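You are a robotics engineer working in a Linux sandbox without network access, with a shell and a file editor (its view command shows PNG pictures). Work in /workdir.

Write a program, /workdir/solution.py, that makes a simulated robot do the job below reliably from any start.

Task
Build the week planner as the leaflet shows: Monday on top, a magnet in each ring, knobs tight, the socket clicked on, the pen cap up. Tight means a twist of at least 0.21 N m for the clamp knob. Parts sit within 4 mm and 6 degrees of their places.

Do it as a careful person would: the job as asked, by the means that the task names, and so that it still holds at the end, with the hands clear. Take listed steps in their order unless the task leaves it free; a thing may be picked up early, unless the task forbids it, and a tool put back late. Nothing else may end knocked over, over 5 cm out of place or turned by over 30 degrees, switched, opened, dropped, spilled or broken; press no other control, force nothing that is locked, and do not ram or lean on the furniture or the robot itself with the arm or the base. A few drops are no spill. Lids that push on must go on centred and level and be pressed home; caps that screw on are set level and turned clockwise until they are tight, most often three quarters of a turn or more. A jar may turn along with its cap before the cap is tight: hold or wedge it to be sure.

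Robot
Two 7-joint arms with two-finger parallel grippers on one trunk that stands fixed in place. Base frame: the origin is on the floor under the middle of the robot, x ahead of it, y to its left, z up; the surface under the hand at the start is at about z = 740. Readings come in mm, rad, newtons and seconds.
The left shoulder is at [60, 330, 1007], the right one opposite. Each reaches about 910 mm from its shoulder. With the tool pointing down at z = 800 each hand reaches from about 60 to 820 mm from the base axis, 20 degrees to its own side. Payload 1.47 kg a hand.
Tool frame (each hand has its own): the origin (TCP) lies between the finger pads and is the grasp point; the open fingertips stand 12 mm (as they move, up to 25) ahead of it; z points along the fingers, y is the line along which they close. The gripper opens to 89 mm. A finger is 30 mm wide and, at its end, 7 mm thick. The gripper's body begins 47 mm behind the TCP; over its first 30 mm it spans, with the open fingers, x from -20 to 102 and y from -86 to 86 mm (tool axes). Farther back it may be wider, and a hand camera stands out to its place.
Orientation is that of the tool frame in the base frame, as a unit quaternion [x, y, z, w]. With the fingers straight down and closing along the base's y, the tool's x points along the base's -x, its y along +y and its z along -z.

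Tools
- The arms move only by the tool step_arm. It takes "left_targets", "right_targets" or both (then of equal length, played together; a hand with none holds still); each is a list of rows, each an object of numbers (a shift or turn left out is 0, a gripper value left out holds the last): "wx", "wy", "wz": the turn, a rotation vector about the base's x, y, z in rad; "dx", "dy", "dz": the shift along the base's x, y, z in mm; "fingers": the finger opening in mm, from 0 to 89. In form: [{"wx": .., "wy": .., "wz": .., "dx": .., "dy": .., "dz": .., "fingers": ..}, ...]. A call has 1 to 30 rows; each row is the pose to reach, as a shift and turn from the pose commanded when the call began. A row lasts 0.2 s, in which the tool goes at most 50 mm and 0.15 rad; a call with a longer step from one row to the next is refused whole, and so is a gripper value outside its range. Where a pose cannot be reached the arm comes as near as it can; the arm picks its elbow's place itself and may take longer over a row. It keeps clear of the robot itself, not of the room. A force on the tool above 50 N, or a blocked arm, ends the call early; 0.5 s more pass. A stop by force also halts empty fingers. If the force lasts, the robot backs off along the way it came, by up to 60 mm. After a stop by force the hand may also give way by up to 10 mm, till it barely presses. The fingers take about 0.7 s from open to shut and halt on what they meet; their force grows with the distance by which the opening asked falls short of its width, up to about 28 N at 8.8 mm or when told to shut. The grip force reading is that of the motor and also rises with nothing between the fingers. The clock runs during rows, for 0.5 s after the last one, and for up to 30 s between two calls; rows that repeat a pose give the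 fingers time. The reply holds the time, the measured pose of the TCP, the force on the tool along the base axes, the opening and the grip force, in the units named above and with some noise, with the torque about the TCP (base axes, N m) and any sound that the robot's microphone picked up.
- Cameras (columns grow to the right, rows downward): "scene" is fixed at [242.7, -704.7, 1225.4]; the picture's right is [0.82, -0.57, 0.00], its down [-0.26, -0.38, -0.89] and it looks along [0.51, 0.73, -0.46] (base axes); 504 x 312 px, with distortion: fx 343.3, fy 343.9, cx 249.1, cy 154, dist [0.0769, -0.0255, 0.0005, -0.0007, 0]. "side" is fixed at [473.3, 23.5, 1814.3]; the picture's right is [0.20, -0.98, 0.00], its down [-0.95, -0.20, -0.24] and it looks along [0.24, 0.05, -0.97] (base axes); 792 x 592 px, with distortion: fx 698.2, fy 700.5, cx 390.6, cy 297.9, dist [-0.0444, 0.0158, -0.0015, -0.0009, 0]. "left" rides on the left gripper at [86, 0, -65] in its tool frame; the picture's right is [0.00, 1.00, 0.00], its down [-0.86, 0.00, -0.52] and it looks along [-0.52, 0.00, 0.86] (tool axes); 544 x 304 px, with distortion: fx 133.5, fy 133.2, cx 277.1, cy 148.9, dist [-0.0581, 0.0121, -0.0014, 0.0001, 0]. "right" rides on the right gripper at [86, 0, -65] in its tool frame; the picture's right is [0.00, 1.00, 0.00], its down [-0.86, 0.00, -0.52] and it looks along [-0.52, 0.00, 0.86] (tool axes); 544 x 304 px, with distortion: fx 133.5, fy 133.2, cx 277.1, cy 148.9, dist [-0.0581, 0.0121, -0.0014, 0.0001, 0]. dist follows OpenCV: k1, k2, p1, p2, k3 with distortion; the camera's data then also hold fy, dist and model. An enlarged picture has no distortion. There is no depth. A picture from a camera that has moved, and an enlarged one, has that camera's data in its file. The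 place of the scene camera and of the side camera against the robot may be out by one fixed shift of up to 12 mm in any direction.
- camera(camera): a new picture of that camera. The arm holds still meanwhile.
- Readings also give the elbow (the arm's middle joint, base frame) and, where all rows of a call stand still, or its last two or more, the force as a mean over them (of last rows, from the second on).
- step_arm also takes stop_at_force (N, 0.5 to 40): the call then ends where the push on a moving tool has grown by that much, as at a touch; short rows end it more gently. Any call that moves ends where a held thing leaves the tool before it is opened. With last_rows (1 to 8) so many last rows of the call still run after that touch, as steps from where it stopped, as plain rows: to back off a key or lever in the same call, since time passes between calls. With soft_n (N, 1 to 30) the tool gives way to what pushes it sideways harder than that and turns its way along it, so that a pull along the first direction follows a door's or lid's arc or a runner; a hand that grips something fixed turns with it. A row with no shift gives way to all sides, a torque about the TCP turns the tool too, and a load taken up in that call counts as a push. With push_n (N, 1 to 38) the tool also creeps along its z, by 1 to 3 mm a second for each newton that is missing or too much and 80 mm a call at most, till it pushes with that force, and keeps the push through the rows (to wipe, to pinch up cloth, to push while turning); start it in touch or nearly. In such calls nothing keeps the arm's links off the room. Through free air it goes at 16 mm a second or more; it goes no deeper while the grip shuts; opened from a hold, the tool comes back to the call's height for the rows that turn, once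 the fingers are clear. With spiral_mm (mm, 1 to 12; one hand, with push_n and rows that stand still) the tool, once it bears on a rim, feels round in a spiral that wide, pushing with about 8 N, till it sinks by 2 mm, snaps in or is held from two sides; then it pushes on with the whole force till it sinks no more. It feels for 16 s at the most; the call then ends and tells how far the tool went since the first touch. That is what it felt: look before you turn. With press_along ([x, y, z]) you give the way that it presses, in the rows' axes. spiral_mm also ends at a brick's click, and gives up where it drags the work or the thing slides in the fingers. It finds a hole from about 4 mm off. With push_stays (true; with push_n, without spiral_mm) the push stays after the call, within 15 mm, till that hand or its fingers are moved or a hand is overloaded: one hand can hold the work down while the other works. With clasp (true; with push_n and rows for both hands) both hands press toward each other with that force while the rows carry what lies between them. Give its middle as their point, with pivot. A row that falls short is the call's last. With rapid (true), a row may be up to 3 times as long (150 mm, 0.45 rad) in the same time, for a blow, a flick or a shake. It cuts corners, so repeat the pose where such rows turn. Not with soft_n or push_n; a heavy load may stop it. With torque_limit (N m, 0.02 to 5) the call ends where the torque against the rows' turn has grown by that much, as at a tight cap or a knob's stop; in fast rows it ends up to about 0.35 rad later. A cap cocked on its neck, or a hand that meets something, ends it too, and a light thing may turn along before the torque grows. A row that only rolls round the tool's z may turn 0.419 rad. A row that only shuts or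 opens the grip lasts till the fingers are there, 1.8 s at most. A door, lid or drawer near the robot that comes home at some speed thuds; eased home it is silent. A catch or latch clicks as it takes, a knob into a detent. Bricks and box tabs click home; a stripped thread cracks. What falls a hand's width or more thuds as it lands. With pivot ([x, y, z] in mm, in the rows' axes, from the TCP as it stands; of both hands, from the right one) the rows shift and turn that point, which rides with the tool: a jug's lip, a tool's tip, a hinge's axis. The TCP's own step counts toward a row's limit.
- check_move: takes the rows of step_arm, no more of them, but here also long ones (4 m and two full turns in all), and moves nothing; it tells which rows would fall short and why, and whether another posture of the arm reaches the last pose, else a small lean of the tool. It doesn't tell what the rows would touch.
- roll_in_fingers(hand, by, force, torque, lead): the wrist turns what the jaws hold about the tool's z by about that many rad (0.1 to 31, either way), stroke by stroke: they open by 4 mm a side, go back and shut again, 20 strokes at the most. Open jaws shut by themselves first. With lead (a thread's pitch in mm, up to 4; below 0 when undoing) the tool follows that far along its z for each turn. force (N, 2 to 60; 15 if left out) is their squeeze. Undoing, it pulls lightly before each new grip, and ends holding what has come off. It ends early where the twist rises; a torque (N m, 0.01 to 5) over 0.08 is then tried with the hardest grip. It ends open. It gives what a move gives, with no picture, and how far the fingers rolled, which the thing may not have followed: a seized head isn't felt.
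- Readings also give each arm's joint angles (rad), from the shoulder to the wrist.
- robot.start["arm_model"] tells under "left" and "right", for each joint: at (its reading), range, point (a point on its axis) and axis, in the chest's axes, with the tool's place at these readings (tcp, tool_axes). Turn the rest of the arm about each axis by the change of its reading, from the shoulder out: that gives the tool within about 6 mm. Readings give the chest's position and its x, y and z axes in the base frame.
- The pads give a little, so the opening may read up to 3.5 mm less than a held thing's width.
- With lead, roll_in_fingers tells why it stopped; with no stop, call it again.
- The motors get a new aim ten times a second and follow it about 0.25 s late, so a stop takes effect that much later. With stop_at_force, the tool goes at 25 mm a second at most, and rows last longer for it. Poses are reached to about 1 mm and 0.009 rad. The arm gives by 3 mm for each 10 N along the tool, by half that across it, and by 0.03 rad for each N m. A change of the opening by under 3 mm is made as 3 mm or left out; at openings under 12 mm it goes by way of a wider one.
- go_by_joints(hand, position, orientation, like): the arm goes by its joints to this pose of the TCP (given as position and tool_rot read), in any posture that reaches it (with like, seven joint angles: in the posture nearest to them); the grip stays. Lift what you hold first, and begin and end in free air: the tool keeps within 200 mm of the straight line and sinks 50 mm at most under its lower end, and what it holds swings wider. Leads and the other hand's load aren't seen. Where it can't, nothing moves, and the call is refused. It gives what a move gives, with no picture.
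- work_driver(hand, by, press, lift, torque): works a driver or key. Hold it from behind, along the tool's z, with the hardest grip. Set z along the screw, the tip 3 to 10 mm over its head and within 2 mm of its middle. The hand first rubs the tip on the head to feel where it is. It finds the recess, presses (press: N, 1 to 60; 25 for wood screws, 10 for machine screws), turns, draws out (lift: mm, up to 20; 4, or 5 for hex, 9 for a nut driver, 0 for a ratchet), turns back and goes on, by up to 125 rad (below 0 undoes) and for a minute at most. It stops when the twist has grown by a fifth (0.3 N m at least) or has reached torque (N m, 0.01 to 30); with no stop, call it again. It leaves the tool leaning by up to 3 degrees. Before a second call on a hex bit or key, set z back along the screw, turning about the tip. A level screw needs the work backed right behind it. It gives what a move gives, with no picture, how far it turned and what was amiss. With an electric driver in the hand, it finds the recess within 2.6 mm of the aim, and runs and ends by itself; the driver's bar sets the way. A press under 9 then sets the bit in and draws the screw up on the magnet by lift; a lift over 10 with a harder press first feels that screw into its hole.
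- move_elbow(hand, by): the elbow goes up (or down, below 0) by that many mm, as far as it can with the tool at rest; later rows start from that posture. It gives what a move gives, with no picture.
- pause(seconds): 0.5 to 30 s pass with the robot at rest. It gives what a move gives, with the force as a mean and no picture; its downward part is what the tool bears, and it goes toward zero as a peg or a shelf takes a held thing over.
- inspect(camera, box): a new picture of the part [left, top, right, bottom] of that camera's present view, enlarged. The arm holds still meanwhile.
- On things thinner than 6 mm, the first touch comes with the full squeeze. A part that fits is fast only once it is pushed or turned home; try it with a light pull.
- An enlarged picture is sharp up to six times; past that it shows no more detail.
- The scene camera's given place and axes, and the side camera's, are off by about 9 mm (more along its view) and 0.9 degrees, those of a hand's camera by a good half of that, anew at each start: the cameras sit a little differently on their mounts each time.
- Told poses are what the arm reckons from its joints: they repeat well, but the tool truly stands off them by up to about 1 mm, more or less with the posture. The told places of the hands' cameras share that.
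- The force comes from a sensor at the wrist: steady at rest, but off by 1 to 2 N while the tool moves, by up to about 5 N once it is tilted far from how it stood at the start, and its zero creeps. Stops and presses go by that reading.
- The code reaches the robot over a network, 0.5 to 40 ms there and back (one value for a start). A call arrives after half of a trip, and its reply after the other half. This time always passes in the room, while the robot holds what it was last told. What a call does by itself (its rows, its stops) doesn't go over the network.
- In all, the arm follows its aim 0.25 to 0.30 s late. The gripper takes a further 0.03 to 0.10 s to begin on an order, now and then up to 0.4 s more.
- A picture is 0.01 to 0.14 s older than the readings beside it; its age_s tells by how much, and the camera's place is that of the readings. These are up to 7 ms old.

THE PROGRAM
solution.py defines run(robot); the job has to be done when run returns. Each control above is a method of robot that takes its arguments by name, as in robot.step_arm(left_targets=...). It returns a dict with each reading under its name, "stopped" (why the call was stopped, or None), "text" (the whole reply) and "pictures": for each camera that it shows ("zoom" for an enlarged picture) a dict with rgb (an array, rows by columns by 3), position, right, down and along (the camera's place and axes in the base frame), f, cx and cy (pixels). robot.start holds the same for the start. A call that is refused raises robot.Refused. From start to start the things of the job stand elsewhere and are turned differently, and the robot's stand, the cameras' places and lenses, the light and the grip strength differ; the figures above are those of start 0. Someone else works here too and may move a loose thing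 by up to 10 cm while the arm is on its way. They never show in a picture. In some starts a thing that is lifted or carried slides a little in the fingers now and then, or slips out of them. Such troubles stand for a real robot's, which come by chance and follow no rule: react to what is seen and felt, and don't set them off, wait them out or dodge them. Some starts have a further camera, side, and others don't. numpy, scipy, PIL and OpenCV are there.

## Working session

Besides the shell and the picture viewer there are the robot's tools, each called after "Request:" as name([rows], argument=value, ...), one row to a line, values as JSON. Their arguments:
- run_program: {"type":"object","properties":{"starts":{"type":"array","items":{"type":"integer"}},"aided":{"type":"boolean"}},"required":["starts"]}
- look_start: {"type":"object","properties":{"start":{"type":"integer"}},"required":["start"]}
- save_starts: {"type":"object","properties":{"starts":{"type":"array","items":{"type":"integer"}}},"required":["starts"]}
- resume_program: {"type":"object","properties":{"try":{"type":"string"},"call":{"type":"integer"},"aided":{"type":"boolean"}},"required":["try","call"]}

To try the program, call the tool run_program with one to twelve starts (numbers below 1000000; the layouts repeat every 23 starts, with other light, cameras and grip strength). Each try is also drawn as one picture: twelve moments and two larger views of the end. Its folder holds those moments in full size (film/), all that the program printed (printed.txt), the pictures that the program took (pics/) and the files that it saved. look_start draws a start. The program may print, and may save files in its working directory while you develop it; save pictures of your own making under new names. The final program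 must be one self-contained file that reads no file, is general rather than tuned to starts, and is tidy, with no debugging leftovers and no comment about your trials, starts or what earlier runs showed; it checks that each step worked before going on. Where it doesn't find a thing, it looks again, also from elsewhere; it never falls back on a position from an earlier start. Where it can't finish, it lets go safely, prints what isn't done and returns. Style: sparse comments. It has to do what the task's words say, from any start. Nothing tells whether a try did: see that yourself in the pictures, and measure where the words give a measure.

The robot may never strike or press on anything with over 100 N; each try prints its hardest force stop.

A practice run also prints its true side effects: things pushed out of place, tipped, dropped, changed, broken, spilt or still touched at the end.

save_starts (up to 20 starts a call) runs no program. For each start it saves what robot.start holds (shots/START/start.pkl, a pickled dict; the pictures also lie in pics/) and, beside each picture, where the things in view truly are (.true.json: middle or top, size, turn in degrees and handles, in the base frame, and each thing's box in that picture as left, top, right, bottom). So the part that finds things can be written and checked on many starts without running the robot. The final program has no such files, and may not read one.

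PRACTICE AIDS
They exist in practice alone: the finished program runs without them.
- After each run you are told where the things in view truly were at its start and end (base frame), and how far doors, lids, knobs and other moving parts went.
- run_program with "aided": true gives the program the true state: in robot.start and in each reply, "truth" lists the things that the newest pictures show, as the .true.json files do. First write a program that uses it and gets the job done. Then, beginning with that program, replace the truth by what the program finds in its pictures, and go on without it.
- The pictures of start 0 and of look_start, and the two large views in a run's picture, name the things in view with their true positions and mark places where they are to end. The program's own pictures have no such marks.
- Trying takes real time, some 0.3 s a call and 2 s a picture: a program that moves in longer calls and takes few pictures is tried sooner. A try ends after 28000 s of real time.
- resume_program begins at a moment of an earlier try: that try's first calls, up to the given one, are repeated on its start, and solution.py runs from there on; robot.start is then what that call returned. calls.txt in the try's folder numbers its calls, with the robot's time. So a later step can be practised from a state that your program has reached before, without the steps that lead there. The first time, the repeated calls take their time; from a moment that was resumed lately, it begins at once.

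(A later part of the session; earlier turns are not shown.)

```bash
cd /workdir && sed -n 250,274p src/h_handling.py; cat src/f_survey.py; cat dry.py
```

```text
            if best.quality < 0.4:
                other = Sighting(kind, turned(part.pose, about(tool[:3, 1], angle), tool[:3, 3]), views, sigma, *grasp)
                best = other if other.quality > max(best.quality + 0.1, 0.4) else best
        if best.marks and best.mismatch > 0.3:
            best = best.best_lookalike(np.array(sigma) / 4, 0.15)
        change = gap(best.pose, part.pose)
        if best.quality > 0.3:
            part.regrip(best.pose)
            part.looks = None
        return change[0] < 8 and change[1] < 5 if best.quality > 0.3 else not kind.slender

    def confirm(self, arm, part):
        """Checks that a part sits where it was put."""
        view = self.view_on_site(arm, part, grown(part, part.pose, 30))
        sighting = Sighting(part.kind, part.pose, [view], (2, 2, 2, 1, 1, 1))
        miss = flattened(placed(sighting.pose, part.shape.middle) - part.centre, unit(view.eye - part.centre))
        if sighting.quality < 0.25 or np.linalg.norm(miss) > 4:
            part.put(part.pose)
            raise Trouble(f'the {part.name} is not in its place')

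    def take(self, part, leg):
        berth, giver, self.handled = leg.take, part.carrier, part
        arm, hold = berth.arm, berth.hold
        if not isinstance(giver, Arm):
            part.put(berth.pose, giver)


# ---------------------------------------------------------------- finding things

class Map:
    """Views laid out as seen from straight above."""
    CELL = 2.0
    XS, YS = np.arange(420, 1160, CELL), np.arange(-720, 720, CELL)

    def __init__(self, views):
        self.views, self.masks = views, [view.clear_at(TABLE + 45) for view in views]

    def tone(self, colour, z=TABLE):
        points = np.stack(np.broadcast_arrays(self.XS[:, None], self.YS, z), -1)
        total, weights = 0, 1e-9
        for view, mask in zip(self.views, self.masks):
            pixels, sight = view.project(points), view.eye - points
            weight = sample(mask, pixels) * view.inside(pixels) * view.f ** 2 * (sight[..., 2] / np.sum(sight ** 2, 2)) ** 4
            weight = weight * 1e6
            total, weights = total + weight * sample(view.tone(colour), pixels), weights + weight
        return (total / weights).astype(np.float32)

    def where(self, cells):
        """From columns and rows to x and y."""
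        return np.asarray(cells, float)[..., ::-1] * self.CELL + [self.XS[0], self.YS[0]]

    def largest(self, mask):
        """The places of the cells in the mask's largest patch."""
        count, labels, stats, _ = cv2.connectedComponentsWithStats(mask.astype(np.uint8))
        cells = np.argwhere(labels == 1 + stats[1:, cv2.CC_STAT_AREA].argmax()) if count > 1 else np.zeros((0, 2))
        return self.where(cells[:, ::-1])

    def table_edge(self):
        band = self.tone('table')[:, np.abs(self.YS) < 450] > 0.5
        return float(np.median(self.XS[band.argmax(0)][band.any(0)]))

    def leaflet(self):
        """The boxes that the leaflet stands in, leaning back from its front edge."""
        cells = self.largest((self.tone('light') > 0.5) & (self.XS[:, None] > 790) & (np.abs(self.YS) < 560))
        if len(cells) < 1000:
            return Boxes.join([])
        front = cells[np.unique(cells[:, 1], return_index=True)[1]]
        lines = [np.polyfit(*pair.T[::-1], 1) for pair in map(np.array, itertools.combinations(front[::9], 2))]
        edge = max((front[np.abs(np.polyval(line, front[:, 1]) - front[:, 0]) < 3] for line in lines
                    if abs(line[0]) < 0.6), key=len)
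        (_, a), (_, b), line = edge[0], edge[-1], np.polyfit(edge[:, 1], edge[:, 0], 1)
        T = frame((np.polyval(line, (a + b) / 2), (a + b) / 2, TABLE), about(Z, -np.degrees(np.arctan(line[0]))))
        half = (b - a) / T[0, 0] / 2 + 8
        return Boxes.spanning([[(0.3 * z - 6, 300), (-half, half), (z, z + 80)] for z in range(0, 320, 80)]).at(T)

    def rack(self, edge):
        """The boxes round the low wooden rack that the strips stand in: its floor, and a comb to the left and right."""
        wood = ((self.tone('wood', TABLE + 4) > 0.5) & (self.XS[:, None] > edge + 10)).astype(np.uint8)
        wood = cv2.morphologyEx(wood, cv2.MORPH_OPEN, np.ones((3, 3)))
        cells = self.largest(cv2.morphologyEx(wood, cv2.MORPH_CLOSE, np.ones((15, 15))))
        if len(cells) < 500:
            return Boxes.join([])
        (x, y), (length, width), yaw = cv2.minAreaRect(cells.astype(np.float32))
        if abs(np.sin(np.radians(yaw))) > 0.7:
            length, width, yaw = width, length, yaw - 90
        a, b = length / 2 + 3, width / 2 + 3
        limits = [[(-a, a), span, (0, top)] for span, top in (((-b, b), RACK_FLOOR), ((-b, 20 - b), 14), ((b - 20, b), 14))]
        return Boxes.spanning(limits).at(frame((x, y, TABLE), about(Z, yaw)))

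    def guesses(self, kind, up, allowed, count):
        """Poses, with their merits, at which a part with this side up would cover a patch of its colour."""
        corners = placed(kind.resting(up), kind.shape.corners)
        length, width = np.ptp(corners[:, :2], axis=0) / 2
        top = corners[:, 2].max() if width < 40 else TABLE + PLATE_TOP
        tone = self.tone(kind.colour, top) * allowed
        column, row, columns, rows = cv2.boundingRect(cv2.medianBlur((tone > 0.4).astype(np.uint8), 3))
        if not rows:
            return []
        tone, disc = tone[row:row + rows, column:column + columns], kind.round and abs(up[2]) > 0.5
        steps = np.arange(-(np.hypot(length, width) + 8) // self.CELL, 0) * self.CELL
        x, y = np.meshgrid(*[np.r_[steps, 0, -steps[::-1]]] * 2, indexing='ij')
        best, yaws = np.zeros_like(tone), np.zeros_like(tone)
        for yaw in [0] if disc else np.arange(-90, 90, np.clip(25 * width / length, 2.5, 10) if width < 40 else 4):
            u, v, _ = np.tensordot(about(Z, -yaw), [x, y, 0 * x], 1)
            outside = np.hypot(x, y) - width if disc else np.maximum(np.abs(u) - length, np.abs(v) - width)
            inner, rim = outside < 0, (outside > 1.5) & (outside < 7)
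            kernel = (inner / inner.sum() - 0.7 * rim / rim.sum()).astype(np.float32)
            match = cv2.filter2D(tone, -1, kernel, borderType=cv2.BORDER_CONSTANT)
            yaws[match > best], best = yaw, np.maximum(best, match)
        found = []
        while len(found) < count and best.max() > 0.22:
            i, j = np.unravel_index(best.argmax(), best.shape)
            found.append((best[i, j], kind.resting(up, *self.where((j + column, i + row)), yaws[i, j])))
            cv2.ellipse(best, (int(j), int(i)), (int(width / 2 + 4), int(length / 2)), -float(yaws[i, j]), 0, 360, 0, -1)
        return found


class Sighting:
    """A part's pose as fitted to the views, and how well they bear it out."""

    def __init__(self, kind, guess, views, sigma, axes=np.eye(3), pivot=None):
        self.kind, self.views, self.frame = kind, views, (axes, pivot)
        self.mirrors = kind.finish == 'shiny' and placed(guess, kind.shape.middle)[2] > TABLE + 53
        colour = None if self.mirrors or kind.finish == 'two-tone' else kind.colour
        self.fit = Fit([(kind.shape, view) for view in views], guess, sigma, colour, axes, pivot)
        self.pose, self.quality, self.mismatch, self.marks = self.fit.pose, self.fit.score, 0.3, 0
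        if not self.mirrors:
            self.quality *= min(1.0, 0.25 + 1.25 * kind.fill(self.pose, views))
            self.mismatch, self.marks = kind.mismatch(self.pose, views)

    def or_slid(self, sigma):
        """Tries a long part shifted along its length to where its colour ends."""
        pose = self.kind.slid(self.pose, self.views[0]) if self.kind.slender and not self.mirrors else self.pose
        other = Sighting(self.kind, pose, self.views, sigma, *self.frame) if gap(pose, self.pose)[0] > 3 else self
        return other if other.quality > self.quality + 0.1 else self

    @property
    def merit(self):
        return self.quality - 0.6 * self.mismatch

    def best_lookalike(self, sigma, bias=0.04):
        """Tries the part turned over and round; the present pose stays unless another is clearly better."""
        others = [Sighting(self.kind, self.pose @ flip, self.views, sigma) for flip in self.kind.lookalikes[1:]]
        return max([self] + others, key=lambda sighting: sighting.merit + bias * (sighting is self))


def fallen_sighting(kind, guess, views, edge, random, supported):
    """The best sighting of a part that lies anyhow near the guess; of equals, one that lies level."""
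    def best(guesses, sigma):
        for _ in range(2):
            found = max((Sighting(kind, T, views, sigma) for T in guesses), key=lambda s: s.quality - 0.3 * s.mirrors)
            guesses = [found.pose @ frame(shift * kind.long) for shift in (range(-80, 81, 8) if kind.slender else [0])]
        return found

    level, wide = (3, 3, 1, 0.3, 0.3, 3), (3, 3, 3, 4, 4, 4)
    poses = [guess] + [kind.outlined(guess @ flip, views, edge, random) for flip in kind.lookalikes[:2] * 2]
    poses += [T @ kind.lookalikes[1] for T in poses if kind.round]
    lying, leaning = best([supported(kind, kind.settled(T)) for T in poses], level), best(poses, wide)
    lead = 0.06 if kind.slender else 0.12
    return (leaning if leaning.quality > lying.quality + lead else lying).best_lookalike(np.divide(level, 2))
"""dry.py LAYOUT.. : kinematic rehearsal without vision"""
from t20 import *
import traceback
LAY=pickle.load(open('/workdir/layouts.pkl','rb')); VERB='v' in sys.argv
def say(*a):
    if VERB: print('   ',*a)
import lib; lib.say=lambda *a: None
class Dry(FakeRobot):
    class Refused(Exception): pass
    def __init__(s,n): super().__init__(n); s.floor=dict(left=0,right=0); s.t=0; s.calls=0
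    def reply(s,hand,q,T,w=None):
        s.t+=1.5; s.calls+=1
        r={'t':s.t,'stopped':None,'text':'rose to the torque\nheard: snap',hand+'_joint angles':q,hand+'_position':T[:3,3],hand+'_tool_rot':Rotation.from_matrix(T[:3,:3]).as_quat()}
        if w is not None:
            if w>s.floor[hand]: s.floor[hand]=0
            r[hand+'_grip_width']=max(w,s.floor[hand])
        return r
    def go_by_joints(s,hand,position,orientation,like): return s.reply(hand,np.array(like),frame(position,Rotation.from_quat(orientation).as_matrix()))
    def roll_in_fingers(s,hand,**k): a=getattr(s.room,hand); return s.reply(hand,a.joints,a.pose,44)
    def step_arm(s,left_targets=None,right_targets=None,**k):
        a=s.room.left if left_targets else s.room.right; rows=left_targets or right_targets
        P=[frame(a.aim[:3,3]+[r['dx'],r['dy'],r['dz']],turn([r['wx'],r['wy'],r['wz']])@a.aim[:3,:3]) for r in rows]
        tr,good=a.chain.follow([a.joints],P)
        if max(max(np.divide(gap(A,B),(49,8.5))) for A,B in zip([a.aim]+P,P))>1: s.notes.append('LONGROW:'+s.step)
        if not good[0]: s.notes.append('short:'+s.step)
        return s.reply(a.hand,tr[0,-1],P[-1],rows[-1].get('fingers'))
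def pose_words(T): return f'{T[:3,3].round().astype(int)} z{T[:3,2].round(2)} x{T[:3,0].round(1)}'
def leg_words(l): return f'{l.take.arm.hand} c{l.cost:.1f} h{l.take.hold.tool[:3,3].round()} o{l.take.opening} {pose_words(l.take.pose @ l.take.grasp)} -> {pose_words(l.leave.pose @ l.leave.grasp)}'
_take=Handler.take
def take(s,part,leg):
    say('TAKE',part.name,leg_words(leg)); r=s.room.robot; r.takes+=1; g=leg.take.arm.grip
    def grip(o): r.floor[leg.take.arm.hand]=leg.take.hold.width; g(o)
    leg.take.arm.grip=grip
    try: _take(s,part,leg)
    finally: del leg.take.arm.grip
Handler.take=take
nop=lambda *a,**k: None
Handler.look_at=Handler.look_in_hand=Handler.confirm=Handler.survey=nop; Handler.line_up=lambda *a: True
def lower(part,goal,*a,**k): part.carrier.line(goal@inverse(part.offset)); return 0
Handler.lower=staticmethod(lower)
class V0:
    def __init__(s,arm): s.pose=arm.pose@arm.mount
Handler.view_on_site=lambda s,arm,*a: V0(arm)
exec(open('/workdir/dry_hooks.py').read())
def setup(n):
    robot=Dry(n); job=Job(robot); robot.room=room=job.room; robot.notes=[]; robot.takes=0; robot.step=''; L=LAY[n%23]; job.edge=487
    room.fixtures['rack']=Boxes.spanning([[(602,758),y,(TABLE,TABLE+z)] for y,z in (((270,440),4),((270,290),17),((420,440),17))]); room.fixtures['leaflet']=Boxes(**L['leaflet'])
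    by=lambda w:[t for t in L['truth'] if w in t['name']]
    def put(p,t,up,yaw):
        T=p.kind.resting(np.array(up,float),*t['centre'][:2],yaw); p.put(shifted(T,(t['foot_top_z'][0]-TABLE)*Z))
    t=by('base')[0]; job.base.put(frame((*t['centre'][:2],TABLE),about(Z,t['yaw'])))
    for p,t in zip(job.posts,by('post')):
        put(p,t,Y,t['yaw']+90)
        if p.pose[1,0]>0: put(p,t,-Y,t['yaw']+90)
        if p.pose[0,2]<0: p.put(p.pose@p.kind.lookalikes[1])
    put(job.rail,by('rail')[0],Z,by('rail')[0]['yaw'])
    for p,t in zip(job.strips,by('strip')):
        up=Z if t['tilt']<45 else Y if (n%23,p.kind.colour) in ((7,'green'),(12,'pink')) else -Y
        put(p,t,up,t['yaw'])
        if p.pose[1,0]>0: put(p,t,up,t['yaw']+180)
    for p,t in zip(job.magnets,by('magnet')): put(p,t,Z,0)
    t=(by('eraser') or [dict(centre=[860,-340,753],yaw=0,foot_top_z=[740])])[0]; put(job.eraser,t,Z,t['yaw'])
    put(job.pen,dict(centre=[825,320,751],foot_top_z=[743]),X,90)
    if job.pen.pose[1,2]>0: job.pen.put(job.pen.pose@job.pen.kind.lookalikes[1])
    room.fixtures['cradle']=cradle_under(job.pen)
    for p,T in zip(job.knobs,L['knobs']+[job.knobs[0].kind.resting(Z,530,-420),job.knobs[0].kind.resting(Z,620,-430)]): p.put(T)
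    job.socket.put((L['socket']+[job.socket.kind.resting(Z,740,-350)])[0])
    job.park(room.left); room.right.travel(frame((600,30,TABLE+280),tool_axes(0,30)))
    return job
def rehearse(n,upto=99):
    job=setup(n); r=job.room.robot; out=[]; t0=time.time()
    for i,(name,step,*a) in enumerate(list(job.steps())[:upto]):
        if i==0: continue
        r.step=str(i); r.takes=0; say('STEP',i,name); t1=time.process_time()
        try: step(*a)
        except Trouble as e:
            out.append(f'{i}:FAIL({e})')
            try: job.recover()
            except Trouble as e: out.append(f'RECOVER({e})'); break
            continue
        if r.takes>1 or time.process_time()-t1>25: out.append(f'{i}:{r.takes}'+(f'/{time.process_time()-t1:.0f}s' if time.process_time()-t1>25 else ''))
    if upto==99: print(n,job.base.pose[:2,3].round(),*out,*set(r.notes),r.calls,f'{time.time()-t0:.0f}s',flush=True)
    return job
if __name__=='__main__':
    for n in sys.argv[1:]:
        if n.isdigit(): rehearse(int(n))
```

```bash
cd /workdir && cat src/g_plan.py; cat probes/log.py; cat t63.py; cat chaos.py
```

```text
# ---------------------------------------------------------------- planning how to hold things

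HOVER = 60.0


def backed(tool, distance=HOVER):
    return shifted(tool, -distance * tool[:3, 2])


class Spot:
    """Where a part is met: the poses that serve equally, the straight way out and the holds that suit."""

    def __init__(self, poses, lift=45 * Z, suits=lambda hold: True, loose=False):
        self.poses, self.lift, self.suits, self.loose, self.known = poses, lift, suits, loose, {}

    def way_out(self, tool):
        """Where the empty hand goes: back along its fingers, or up out of a deep seat."""
        return shifted(tool, self.lift) if np.linalg.norm(self.lift) > 62 and tool[2, 2] < -0.8 else backed(tool)


class Berth:
    """One arm's way to take or leave a part at a spot with one hold."""

    def __init__(self, arm, hold, spot, pose, grasp, opening, postures, costs):
        self.arm, self.hold, self.spot, self.pose, self.grasp, self.opening = arm, hold, spot, pose, grasp, opening
        self.postures, self.costs, self.cost = postures, costs, costs.min() + hold.cost / 2


class Leg:
    """A carry by one arm from one berth to another."""

    def __init__(self, take, leave):
        costs = (take.costs[:, None] + leave.costs + 1.5 * effort(take.postures[:, None], leave.postures)
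                 + 0.5 * effort(take.postures, take.arm.joints)[:, None])
        twist = gap(take.pose @ take.grasp, leave.pose @ leave.grasp)[1]
        self.take, self.leave, self.cost = take, leave, costs.min() + take.hold.cost + twist / 200
        self.like = take.postures[costs.min(1).argmin()]


def total_cost(legs):
    return sum(leg.cost for leg in legs)


class Planner:
    """Finds holds, and stops on the way, with which a part gets from where it is to where it belongs."""

    def __init__(self, room, part, ignore=()):
        self.room, self.part = room, part
        self.holds = sorted(part.kind.holds, key=lambda hold: hold.cost)
        skip = [other for other in room.parts if other is part or other.rides(part) or other in ignore]
        self.obstacles = room.obstacles(skip)

    def opening(self, hold, grasp, tool, spot):
        """The widest opening with which the hand comes and goes untouched, and the room that it has."""
        shut = gripper_boxes(hold.width)
        if any(shut.at(shifted(tool, spot.lift * s)).clearance(self.obstacles, 5) < 1 for s in (0, 0.3, 0.6, 1)):
            return None, 0
        for spare in (20, 13, 8, 5):
            opening = min(hold.width + spare, 89)
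            hand = gripper_boxes(opening)
            way = (spot.way_out(tool) - tool)[:3, 3]
            room = min(hand.at(shifted(tool, s * way)).clearance(self.obstacles, 9) for s in (0, 0.2, 0.5, 1))
            if room > 1 + spare / 8 and (grasp is hold.tool or hand.at(grasp).clearance(self.part.shape.boxes) > 1):
                return opening, min(room, spare / 2)
        return None, 0

    def berth(self, arm, hold, spot):
        """The cheapest way for this arm to meet the part at the spot with this hold, if there is any."""
        if (arm, hold) not in spot.known:
            grasps = [hold.tool, *hold.leans * spot.loose] if spot.suits(hold) else []
            found = (self.berth_with(arm, hold, spot, grasp) for grasp in grasps)
            spot.known[arm, hold] = next(filter(None, found), None)
        return spot.known[arm, hold]

    def berth_with(self, arm, hold, spot, grasp):
        tools = [pose @ grasp for pose in spot.poses]
        stretch = np.array([np.linalg.norm(backed(tool, 247)[:3, 3] - arm.chain.points[1]) for tool in tools])
        found, tried = [], 0
        for i in np.argsort(np.abs(stretch - 470)):
            tool = tools[i]
            blind = placed(tool, arm.mount[:3, 3])[2] < TABLE + 25
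            if blind or stretch[i] > 715 or tool[2, 2] > 0.3 or len(found) > 2 or tried > 5:
                continue
            opening, room = self.opening(hold, grasp, tool, spot)
            if opening is not None:
                tried += 1
                postures, costs = arm.postures([tool, shifted(tool, spot.lift), spot.way_out(tool)], self.obstacles, 10)
                if len(costs):
                    failures = sum(np.all(np.less(gap(tool, T), (14, 20))) for T in self.room.setbacks)
                    costs += 2 / (room + 1) + (grasp is not hold.tool) + 2 * failures
                    found.append(Berth(arm, hold, spot, spot.poses[i], grasp, opening, postures, costs))
        return min(found, key=lambda berth: berth.cost, default=None)

    def berths(self, spot, limit=30):
        """For each arm, the berths at the spot with the best holds."""
        return [berth for arm in self.room.arms
                for berth in itertools.islice(filter(None, (self.berth(arm, h, spot) for h in self.holds)), limit)]

    def direct(self, start, end, choices=None, enough=8):
        """The cheapest single carry from start to end, as a list of one leg or none."""
        found = []
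        first, second = (start, end) if len(start.poses) < len(end.poses) else (end, start)
        for hold, arm in choices or itertools.product(self.holds, self.room.arms):
            if len(found) >= enough and hold.cost > found[-1].take.hold.cost + 0.01 or len(found) >= 3 * enough:
                break
            if end.suits(hold) and self.berth(arm, hold, first) and self.berth(arm, hold, second):
                found.append(Leg(self.berth(arm, hold, start), self.berth(arm, hold, end)))
        return sorted(found, key=lambda leg: leg.cost)[:1]

    def relay(self, start, stops, end):
        """Two carries, with a new hold taken at one of the stops."""
        choices = [[(b.hold, b.arm) for b in sorted(self.berths(spot), key=lambda b: b.hold.cost)] for spot in (start, end)]
        found = []
        for stop in stops if all(choices) else ():
            legs = self.direct(start, stop, choices[0], 3)
            legs += self.direct(stop, end, choices[1], 3) if legs else []
            found += [legs] * (len(legs) == 2)
            if len(found) >= 4:
                break
        return min(found, key=total_cost, default=[])

    def handover(self, start, end):
        """Two carries, with the part passed from hand to hand."""
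        pairs = [(a, b) for a in self.berths(start) for b in self.berths(end) if a.arm is not b.arm]
        found = []
        for a, b in sorted(pairs, key=lambda pair: pair[0].cost + pair[1].cost):
            tools = [a.hold.tool, b.hold.tool]
            hands = [Boxes.join(gripper_boxes(c.hold.width + 20).at(backed(c.hold.tool, s)) for s in (0, HOVER)) for c in (a, b)]
            span = backed(tools[0], 200)[:3, 3] - backed(tools[1], 200)[:3, 3]
            if np.linalg.norm(span) < 220 or hands[0].clearance(hands[1]) < 16:
                continue
            middle = (tools[0][:3, 3] + tools[1][:3, 3]) / 2
            for ahead, at in (((0.5, 0, -1), (590, 0, TABLE + 170)), ((1, 0, -0.5), (590, 0, TABLE + 200)),
                              ((0.5, 0, -1), (520, 0, TABLE + 290)), ((1, 0, -0.5), (580, 0, TABLE + 340))):
                R = Rotation.align_vectors([a.arm.side * Y, unit(np.array(ahead, float))],
                                           [unit(span), tools[0][:3, 2] + tools[1][:3, 2]])[0].as_matrix()
                spot = Spot([frame(at - R @ middle, R)], 0 * Z)
                if self.part.shape.boxes.at(spot.poses[0]).clearance(self.obstacles) > 25:
                    give, take = self.berth(a.arm, a.hold, spot), self.berth(b.arm, b.hold, spot)
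                    if give and take:
                        found.append([Leg(a, give), Leg(take, b)])
                        break
            if len(found) >= 6:
                break
        return min(found, key=total_cost, default=[])


import pickle, os, time, traceback
LOG = []
_out = open('dev.txt', 'w')
np.set_printoptions(suppress=True, linewidth=200, precision=2, legacy='1.25')
CALLS = [0]
def say(*a):
    print(f'[{CALLS[0]}]', *a, file=_out); _out.flush()
def xyz(T): return np.r_[T[:3,3],np.degrees(turn_vector(T[:3,:3]))]
_call = Room.call
def call(self, control, **k):
    try: r = _call(self, control, **k)
    except Trouble as e:
        say('REFUSED', control, {a: np.round(b, 2) for a, b in k.items() if a in ('position', 'like')}, self.readings.get(k.get('hand', 'left') + '_joint angles'), str(e)[:200]); CALLS[0] += 1; raise
    CALLS[0] += 1
    if r.get('truth') and control == 'inspect': TRUTH['things'] = r['truth']['things'] if isinstance(r['truth'], dict) else r['truth']
    extra = [l for l in r['text'].split('\n') if not l.startswith(('t:', 'left_', 'right_', 'chest', 'left joints', 'right joints')) and 'joints allow' not in l and 'stops so far' not in l] if control not in ('inspect', 'camera') else []
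    if (r.get('stopped') or extra) and not (len(extra) == 1 and 'as much as was asked' in extra[0]): say('  ~', control, ' | '.join(extra).replace('the force on the tool changed by as much as was asked; the commanded pose now lies on the row\'s line, as far along as the tool got', 'TOUCH')[:300])
    return r
Room.call = call
_picture = Arm.picture
def picture(self, points=None, least=91):
    v = _picture(self, points, least); v.index = len(LOG)
    if len(LOG) > 20: settle(LOG[-20])
    LOG.append(dict(rgb=cv2.imencode('.jpg', np.ascontiguousarray(v.rgb), [cv2.IMWRITE_JPEG_QUALITY, 97, cv2.IMWRITE_JPEG_SAMPLING_FACTOR, cv2.IMWRITE_JPEG_SAMPLING_FACTOR_444])[1].tobytes(), f=v.f, cx=v.centre[0], cy=v.centre[1], pose=v.pose, tool=self.pose, hand=self.hand, w=self.width, tag=TAG[0], mount=self.mount, white=self.white, call=CALLS[0], fits=[], view=v))
    return v
Arm.picture = picture
_sighting = Sighting.__init__
def sighting(self, kind, guess, views, sigma, *a, **k):
    _sighting(self, kind, guess, views, sigma, *a, **k)
    if not QUIET[0]:
        name = NAMES.get(id(kind))
        for v in views: LOG[v.index]['fits'].append((name, guess, self.pose, sigma, a))
        say('  see', name, [v.index for v in views], 'q %.2f s %.2f n %d mm %.2f' % (self.quality, self.fit.score, self.fit.count, self.mismatch), 'd', placed(self.pose, kind.shape.middle) - placed(guess, kind.shape.middle), np.degrees(turn_vector(self.pose[:3,:3] @ guess[:3,:3].T)))
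Sighting.__init__ = sighting
QUIET, NAMES, TAG = [False], {}, ['']
_identify = Handler.identify
def identify(self, former, views):
    QUIET[0] = True; t0 = time.time()
    lost = [p for p in former if p.pose is None]
    try: return _identify(self, former, views)
    finally:
        QUIET[0] = False
        say('found', views[0].index, views[-1].index, round(time.time() - t0, 1), '; '.join(f'{p.name[:4]} ' + ('MISSING' if p.pose is None else str(p.centre.round().astype(int))) for p in lost))
Handler.identify = identify
_examine = Handler.examine
def examine(self, part):
    a, t0 = part.pose, time.time(); FALLEN.clear(); _examine(self, part)
    for s in FALLEN:
        for v in s.views: LOG[v.index]['fits'].append((NAMES.get(id(part.kind)), a, s.pose, None, ()))
        was = part.pose; part.put(s.pose)
        say('EXAMINE', part.name, was is not None, part.centre.round(), 'up', part.pose[2, :3].round(2), 'moved', np.round(gap(a, part.pose)), 'q', [round(s.quality, 2)], [v.index for v in s.views], truly(part), 'mm %.2f %.0fs' % (s.mismatch, time.time() - t0)); part.put(was)
FALLEN, _fallen = [], fallen_sighting
def fallen_sighting(*a): FALLEN.append(_fallen(*a)); return FALLEN[-1]
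Handler.examine = examine
_gone = Handler.gone
def gone(self, part, views):
    QUIET[0] = True
    try: return _gone(self, part, views)
    finally: QUIET[0] = False
Handler.gone = gone
def traced(cls, name, show):
    f = getattr(cls, name)
    def g(self, *a, **k):
        t0 = time.time(); r = f(self, *a, **k); say(name, show(self, r, *a), '%.1fs' % (time.time() - t0)); return r
    setattr(cls, name, g)
def pose_words(T):
    z = T[:3, 2]; return f'{T[:3,3].round().astype(int)} z{z.round(2)} x{T[:3,0].round(1)}'
def leg_words(legs): return ' + '.join(f'{l.take.arm.hand} c{l.cost:.1f} h{l.take.hold.tool[:3,3].round()} o{l.take.opening} {pose_words(l.take.pose @ l.take.grasp)} -> {pose_words(l.leave.pose @ l.leave.grasp)}' for l in legs) or 'NONE'
traced(Planner, 'relay', lambda s, r, *a: s.part.name + ' ' + leg_words(r)); traced(Planner, 'handover', lambda s, r, *a: s.part.name + ' ' + leg_words(r))
_take = Handler.take
def take(self, part, leg):
    say('TAKE', part.name, leg_words([leg])); _take(self, part, leg); say('  held', leg.take.arm.width, truly(part))
Handler.take = take
TRUTH = {}
def truly(part):
    word = part.name.split()[-1]
    things = [t for t in TRUTH.get('things', []) if word in t['name']]
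    if not things or part.pose is None: return ''
    mid = np.array([0, 0, 20.]) if word == 'base' else part.shape.middle
    c = placed(part.pose, mid); t = min(things, key=lambda t: np.linalg.norm(t['centre'] - c))
    return f"true{(t['centre'] - c).round(1)} y{t['yaw']:.0f} t{t['tilt']}"
_lower = Handler.lower
def lower(part, goal, *a, **k):
    arm = part.carrier; _line = arm.line; rec = []
    def line(T, *a, **k):
        s = _line(T, *a, **k); rec.append((xyz(inverse(goal) @ part.pose), arm.wrench)); return s
    arm.line = line
    try: return _lower(part, goal, *a, **k)
    finally:
        del arm.line
        rest = rec[0][1]; W = np.array([(w - rest).ravel() for _, w in rec[1:]])
        say('  lower end', rec[-1][0].round(1), 'F', W[-1].round(1), 'steps', len(rec), 'maxlat %.1f maxT %.2f' % (np.abs(W[:, :2]).max(), np.abs(W[:, 3:]).max()), 'Fz', ' '.join('%.0f:%.0f' % (p[2], (w[0] - rest[0]) @ goal[:3, 2]) for p, w in rec[2:] if abs((w[0] - rest[0]) @ goal[:3, 2]) > 1))
Handler.lower = staticmethod(lower)
_line_up = Handler.line_up
def line_up(self, part, seat):
    r = _line_up(self, part, seat); say('  lined', r, truly(part), 'base', truly(self.base)); return r
Handler.line_up = line_up
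_confirm = Handler.confirm
def confirm(self, arm, part):
    try: return _confirm(self, arm, part)
    finally: say('  CONFIRM', part.name, truly(part), 'base', truly(self.base))
Handler.confirm = confirm
_fit = Fit.__init__
def fit(self, shots, guess, sigma, *a, **k):
    _fit(self, shots, guess, sigma, *a, **k)
    if shots[0][0].spacing == 2.5:
        v = shots[0][1]; c = k.get('pivot'); c = guess[:3, 3] if c is None else c
        LOG[v.index]['built'] = ({k: x for k, x in vars(shots[0][0]).items() if k not in ('boxes', 'rows')}, self.pose)
        say('  site', v.index, 'q %.2f n %d' % (self.score, self.count), 'd', placed(self.pose @ inverse(guess), c) - c, np.degrees(turn_vector(self.pose[:3,:3] @ guess[:3,:3].T)), 'eye', v.eye.round())
Fit.__init__ = fit
_trouble = Trouble.__init__
def trouble(self, *a): _trouble(self, *a); say('TROUBLE', str(self)[:150])
Trouble.__init__ = trouble
def settle(p):
    v = p.pop('view', None)
    if v: p['blockers'] = vars(v.blockers); p['pose2'] = v.pose; p['shade'] = v.shade
def save():
    for p in LOG: settle(p)
    pickle.dump(LOG, open('log.pkl', 'wb'))
def cube(c, r): return np.array(c) + r * np.array(list(itertools.product((-1, 1), repeat=3)))
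def plain(job, v):
    if isinstance(v, Part): return ('@part', job.room.parts.index(v))
    if isinstance(v, Arm): return ('@arm', v.hand)
    if isinstance(v, Boxes): return ('@boxes', vars(v))
    if isinstance(v, Hold): return ('@hold', vars(v))
    if isinstance(v, dict): return {k: plain(job, x) for k, x in v.items()}
    if isinstance(v, list): return [plain(job, x) for x in v]
    return v
def live(job, v):
    if isinstance(v, tuple) and len(v) == 2 and isinstance(v[0], str) and v[0][0] == '@':
        return job.room.parts[v[1]] if v[0] == '@part' else getattr(job.room, v[1]) if v[0] == '@arm' else Hold(**v[1]) if v[0] == '@hold' else Boxes(**v[1])
    if isinstance(v, dict): return {k: live(job, x) for k, x in v.items()}
    if isinstance(v, list): return [live(job, x) for x in v]
    return v
def state(job):
    drop = ('room', 'robot', 'kind', 'shape', 'chain', 'lens', 'readings', 'arms', 'steps', 'attempt')
    return [(o, {k: v for k, v in vars(o).items() if k not in drop}) for o in [job, job.room, *job.room.arms, *job.room.parts]]
def checkpoint(job, name):
    st = {k: v for k, v in START[0].items() if k != 'truth'}; st['pictures'] = {h: dict(st['pictures'][h], rgb=np.zeros(st['pictures'][h]['rgb'].shape[:2] + (0,))) for h in ('left', 'right')}
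    pickle.dump((CALLS[0], st, {k: v for k, v in job.room.readings.items() if k not in ('pictures', 'truth')}, [plain(job, d) for o, d in state(job)]), open(f'ck_{CALLS[0]}.pkl', 'wb'))
    pass
START, T0 = [None], time.time()
def make_job(robot, resume=None):
    if resume:
        CALLS[0], st, readings, states = pickle.load(open(f'/workdir/runs/{resume[0]}/ck_{resume[1]}.pkl', 'rb'))
        class Shim:
            start = st
            def __getattr__(s, n): return getattr(robot, n)
        job = Job(Shim()); START[0] = st
        job.room.readings.update(readings); job.room.readings.update(robot.start)
        for (o, _), d in zip(state(job), states): vars(o).update(live(job, d))
    else:
        job = Job(robot); START[0] = robot.start
    NAMES.update({id(p.kind): i for i, p in enumerate(job.room.parts)}); NAMES.update({id(p.kind): p.name.split()[-1] if 'strip' not in p.name else p.kind.colour for p in job.room.parts})
    return job
src_run = run
def run(robot):
    try: main(robot)
    except Exception: say('CRASH', ' | '.join(l.strip() for l in traceback.format_exc().split('\n') if '~~' not in l and '^^' not in l)[-700:]); print('crash')
    finally: save()
from dry import *
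import dry; dry.VERB=True
c=max(int(f.split('_')[-1][:-4]) for f in glob.glob('runs/075_start5/ck_*'))
job=load('075_start5',c); part=f=job.strips[4]; fixt(job)
f.put(shifted(f.kind.resting(-Y,792,180,-85),4*Z)); job.pen.put(job.pen.kind.resting(X,563,343,90))
along=flattened(part.pose[:3, :3] @ part.kind.long, Z)
ways=list(itertools.islice(job.drag_ways(f,along),12)); print([e.round() for c,e,o in ways])
print(job.drag(f))
"""chaos.py SEED.. : dry rehearsal with random mishaps"""
from dry import *
import dry
RNG=[None]; EV=[]
class V1:
    blockers=Boxes.join([])
    def block(s,b): return s
Arm.picture=lambda s,*a,**k: V1()
def land(job,part,centre,spread,tumble):
    r=RNG[0]; k=part.kind; others=Boxes.join([job.room.boxes([part]),job.room.fixtures['rack'],job.room.fixtures['leaflet']])
    for i in range(3000):
        x,y=centre[:2]+r.normal(size=2)*spread*(1+i/300)
        if tumble:
            yaw=r.uniform(-180,180) if not k.slender else heading(part.pose[:3,:3]@k.long)+r.normal()*15*(1+i/300)
            T=k.resting(k.ups[r.integers(len(k.ups))],x,y,yaw)
            if not (k.round and part.name=='magnet'): T=T@k.lookalikes[r.integers(len(k.lookalikes)) if r.uniform()<0.3 else 0]
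        else:
            T=turned(part.pose,about(Z,r.normal()*10),part.centre); T=shifted(T,np.r_[x,y,0]-np.r_[centre[:2],0]); T=shifted(T,(TABLE-placed(T,k.shape.corners)[:,2].min())*Z)
        c=placed(T,k.shape.corners)
        if c[:,0].min()>495 and c[:,0].mean()<830 and abs(c[:,1]).max()<620 and k.shape.boxes.at(T).clearance(others)>(1 if tumble else 12): return T
    return part.pose
TRUE={}
def survey(s):
    if not (s.overview(STATIONS) or s.overview(SPARE_STATIONS)): raise Trouble('no view')
    for p,T in list(TRUE.items()):
        p.put(T); del TRUE[p]
        arm = s.room.left if p.centre[1] > s.room.parts[0].centre[1] else s.room.right
        s.make_way(arm.other,p.centre); n=0
        for line in unit(np.array([(1, 1, -1.3), (1, 0, -3), (1, -1, -1.3)])):
            with contextlib.suppress(Trouble): s.watch(arm, placed(T, p.kind.inner), 2 * line, [p], dips=(45, 70)); n+=1
        if n<3: EV.append(f'views{n}')
    s.surveys+=1
Handler.survey=survey
def words(p,T): return f'{p.name[:6]}{placed(T,p.shape.middle)[:2].round().astype(int)}u{T[2,:3].round(1)}'
_take2=Handler.take
def take(s,part,leg):
    def look(arm,p):
        if p.carrier is None and RNG[0].uniform()<0.05:
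            TRUE[p]=land(s,p,p.centre,45,False); EV.append('moved '+words(p,TRUE[p])); raise Trouble('@')
    s.look_at=look
    try: _take2(s,part,leg)
    finally: del s.look_at
Handler.take=take
def look_in_hand(s,arm,p):
    if p.looks is None: p.looks=1; return
    if p.name!='base' and RNG[0].uniform()<0.035:
        TRUE[p]=land(s,p,p.centre,30,True); EV.append('fell '+words(p,TRUE[p])); p.put(None); s.room.robot.floor[arm.hand]=0; raise Trouble('@')
Handler.look_in_hand=look_in_hand
def touch_on(s,m,seat): m.carrier.line(seat@inverse(m.offset)); return 0,9*(RNG[0].uniform()<0.4)
Job.touch_on=touch_on
_step=Dry.step_arm
def step_arm(s,left_targets=None,right_targets=None,**k):
    a=s.room.left if left_targets else s.room.right; q0=a.joints; r=_step(s,left_targets,right_targets,**k); key=a.hand+'_joint angles'; q=r[key]
    null=np.linalg.svd(a.chain.jacobians([q])[1][0])[2][-1]; T=a.chain.forward(q)[0][0]
    q2=a.chain.follow([q+null*RNG[0].normal()*0.12*min(np.linalg.norm(q-q0),0.6)],[T])[0][0,-1]
    if a.chain.margins(q2)>-0.08: r[key]=q2
    return r
Dry.step_arm=step_arm
_init=Trouble.__init__
def init(s,m):
    _init(s,m); say('TROUBLE',m)
    if m!='@': EV.append('!'+m.replace('the ',''))
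Trouble.__init__=init
def play(n):
    RNG[0]=np.random.default_rng(n); job=setup(n%23); r=job.room.robot; t0=time.time(); out=[]; job.room.random=np.random.default_rng(n); ok='OK'
    for i,(name,step,*a) in enumerate(list(job.steps())[1:],1):
        r.step=str(i); EV.clear(); say('STEP',i,name)
        try: job.attempt(step,*a)
        except (Trouble,DeadEnd) as e: ok='FAIL'
        except Exception: ok='CRASH '+' | '.join(l.strip() for l in traceback.format_exc().split('\n') if '~~' not in l and '^^' not in l)[-300:]
        if ok!='OK' or any(e[0] in '!v' for e in EV): out.append(f'{i}:'+'; '.join(dict.fromkeys(EV)))
        if ok!='OK': break
    EV.clear(); job.stand_clear()
    print(n,ok,*out,*EV,*set(r.notes),r.calls,f'{time.time()-t0:.0f}s',flush=True)
if __name__=='__main__':
    for n in sys.argv[1:]:
        if n.isdigit(): play(int(n))
```

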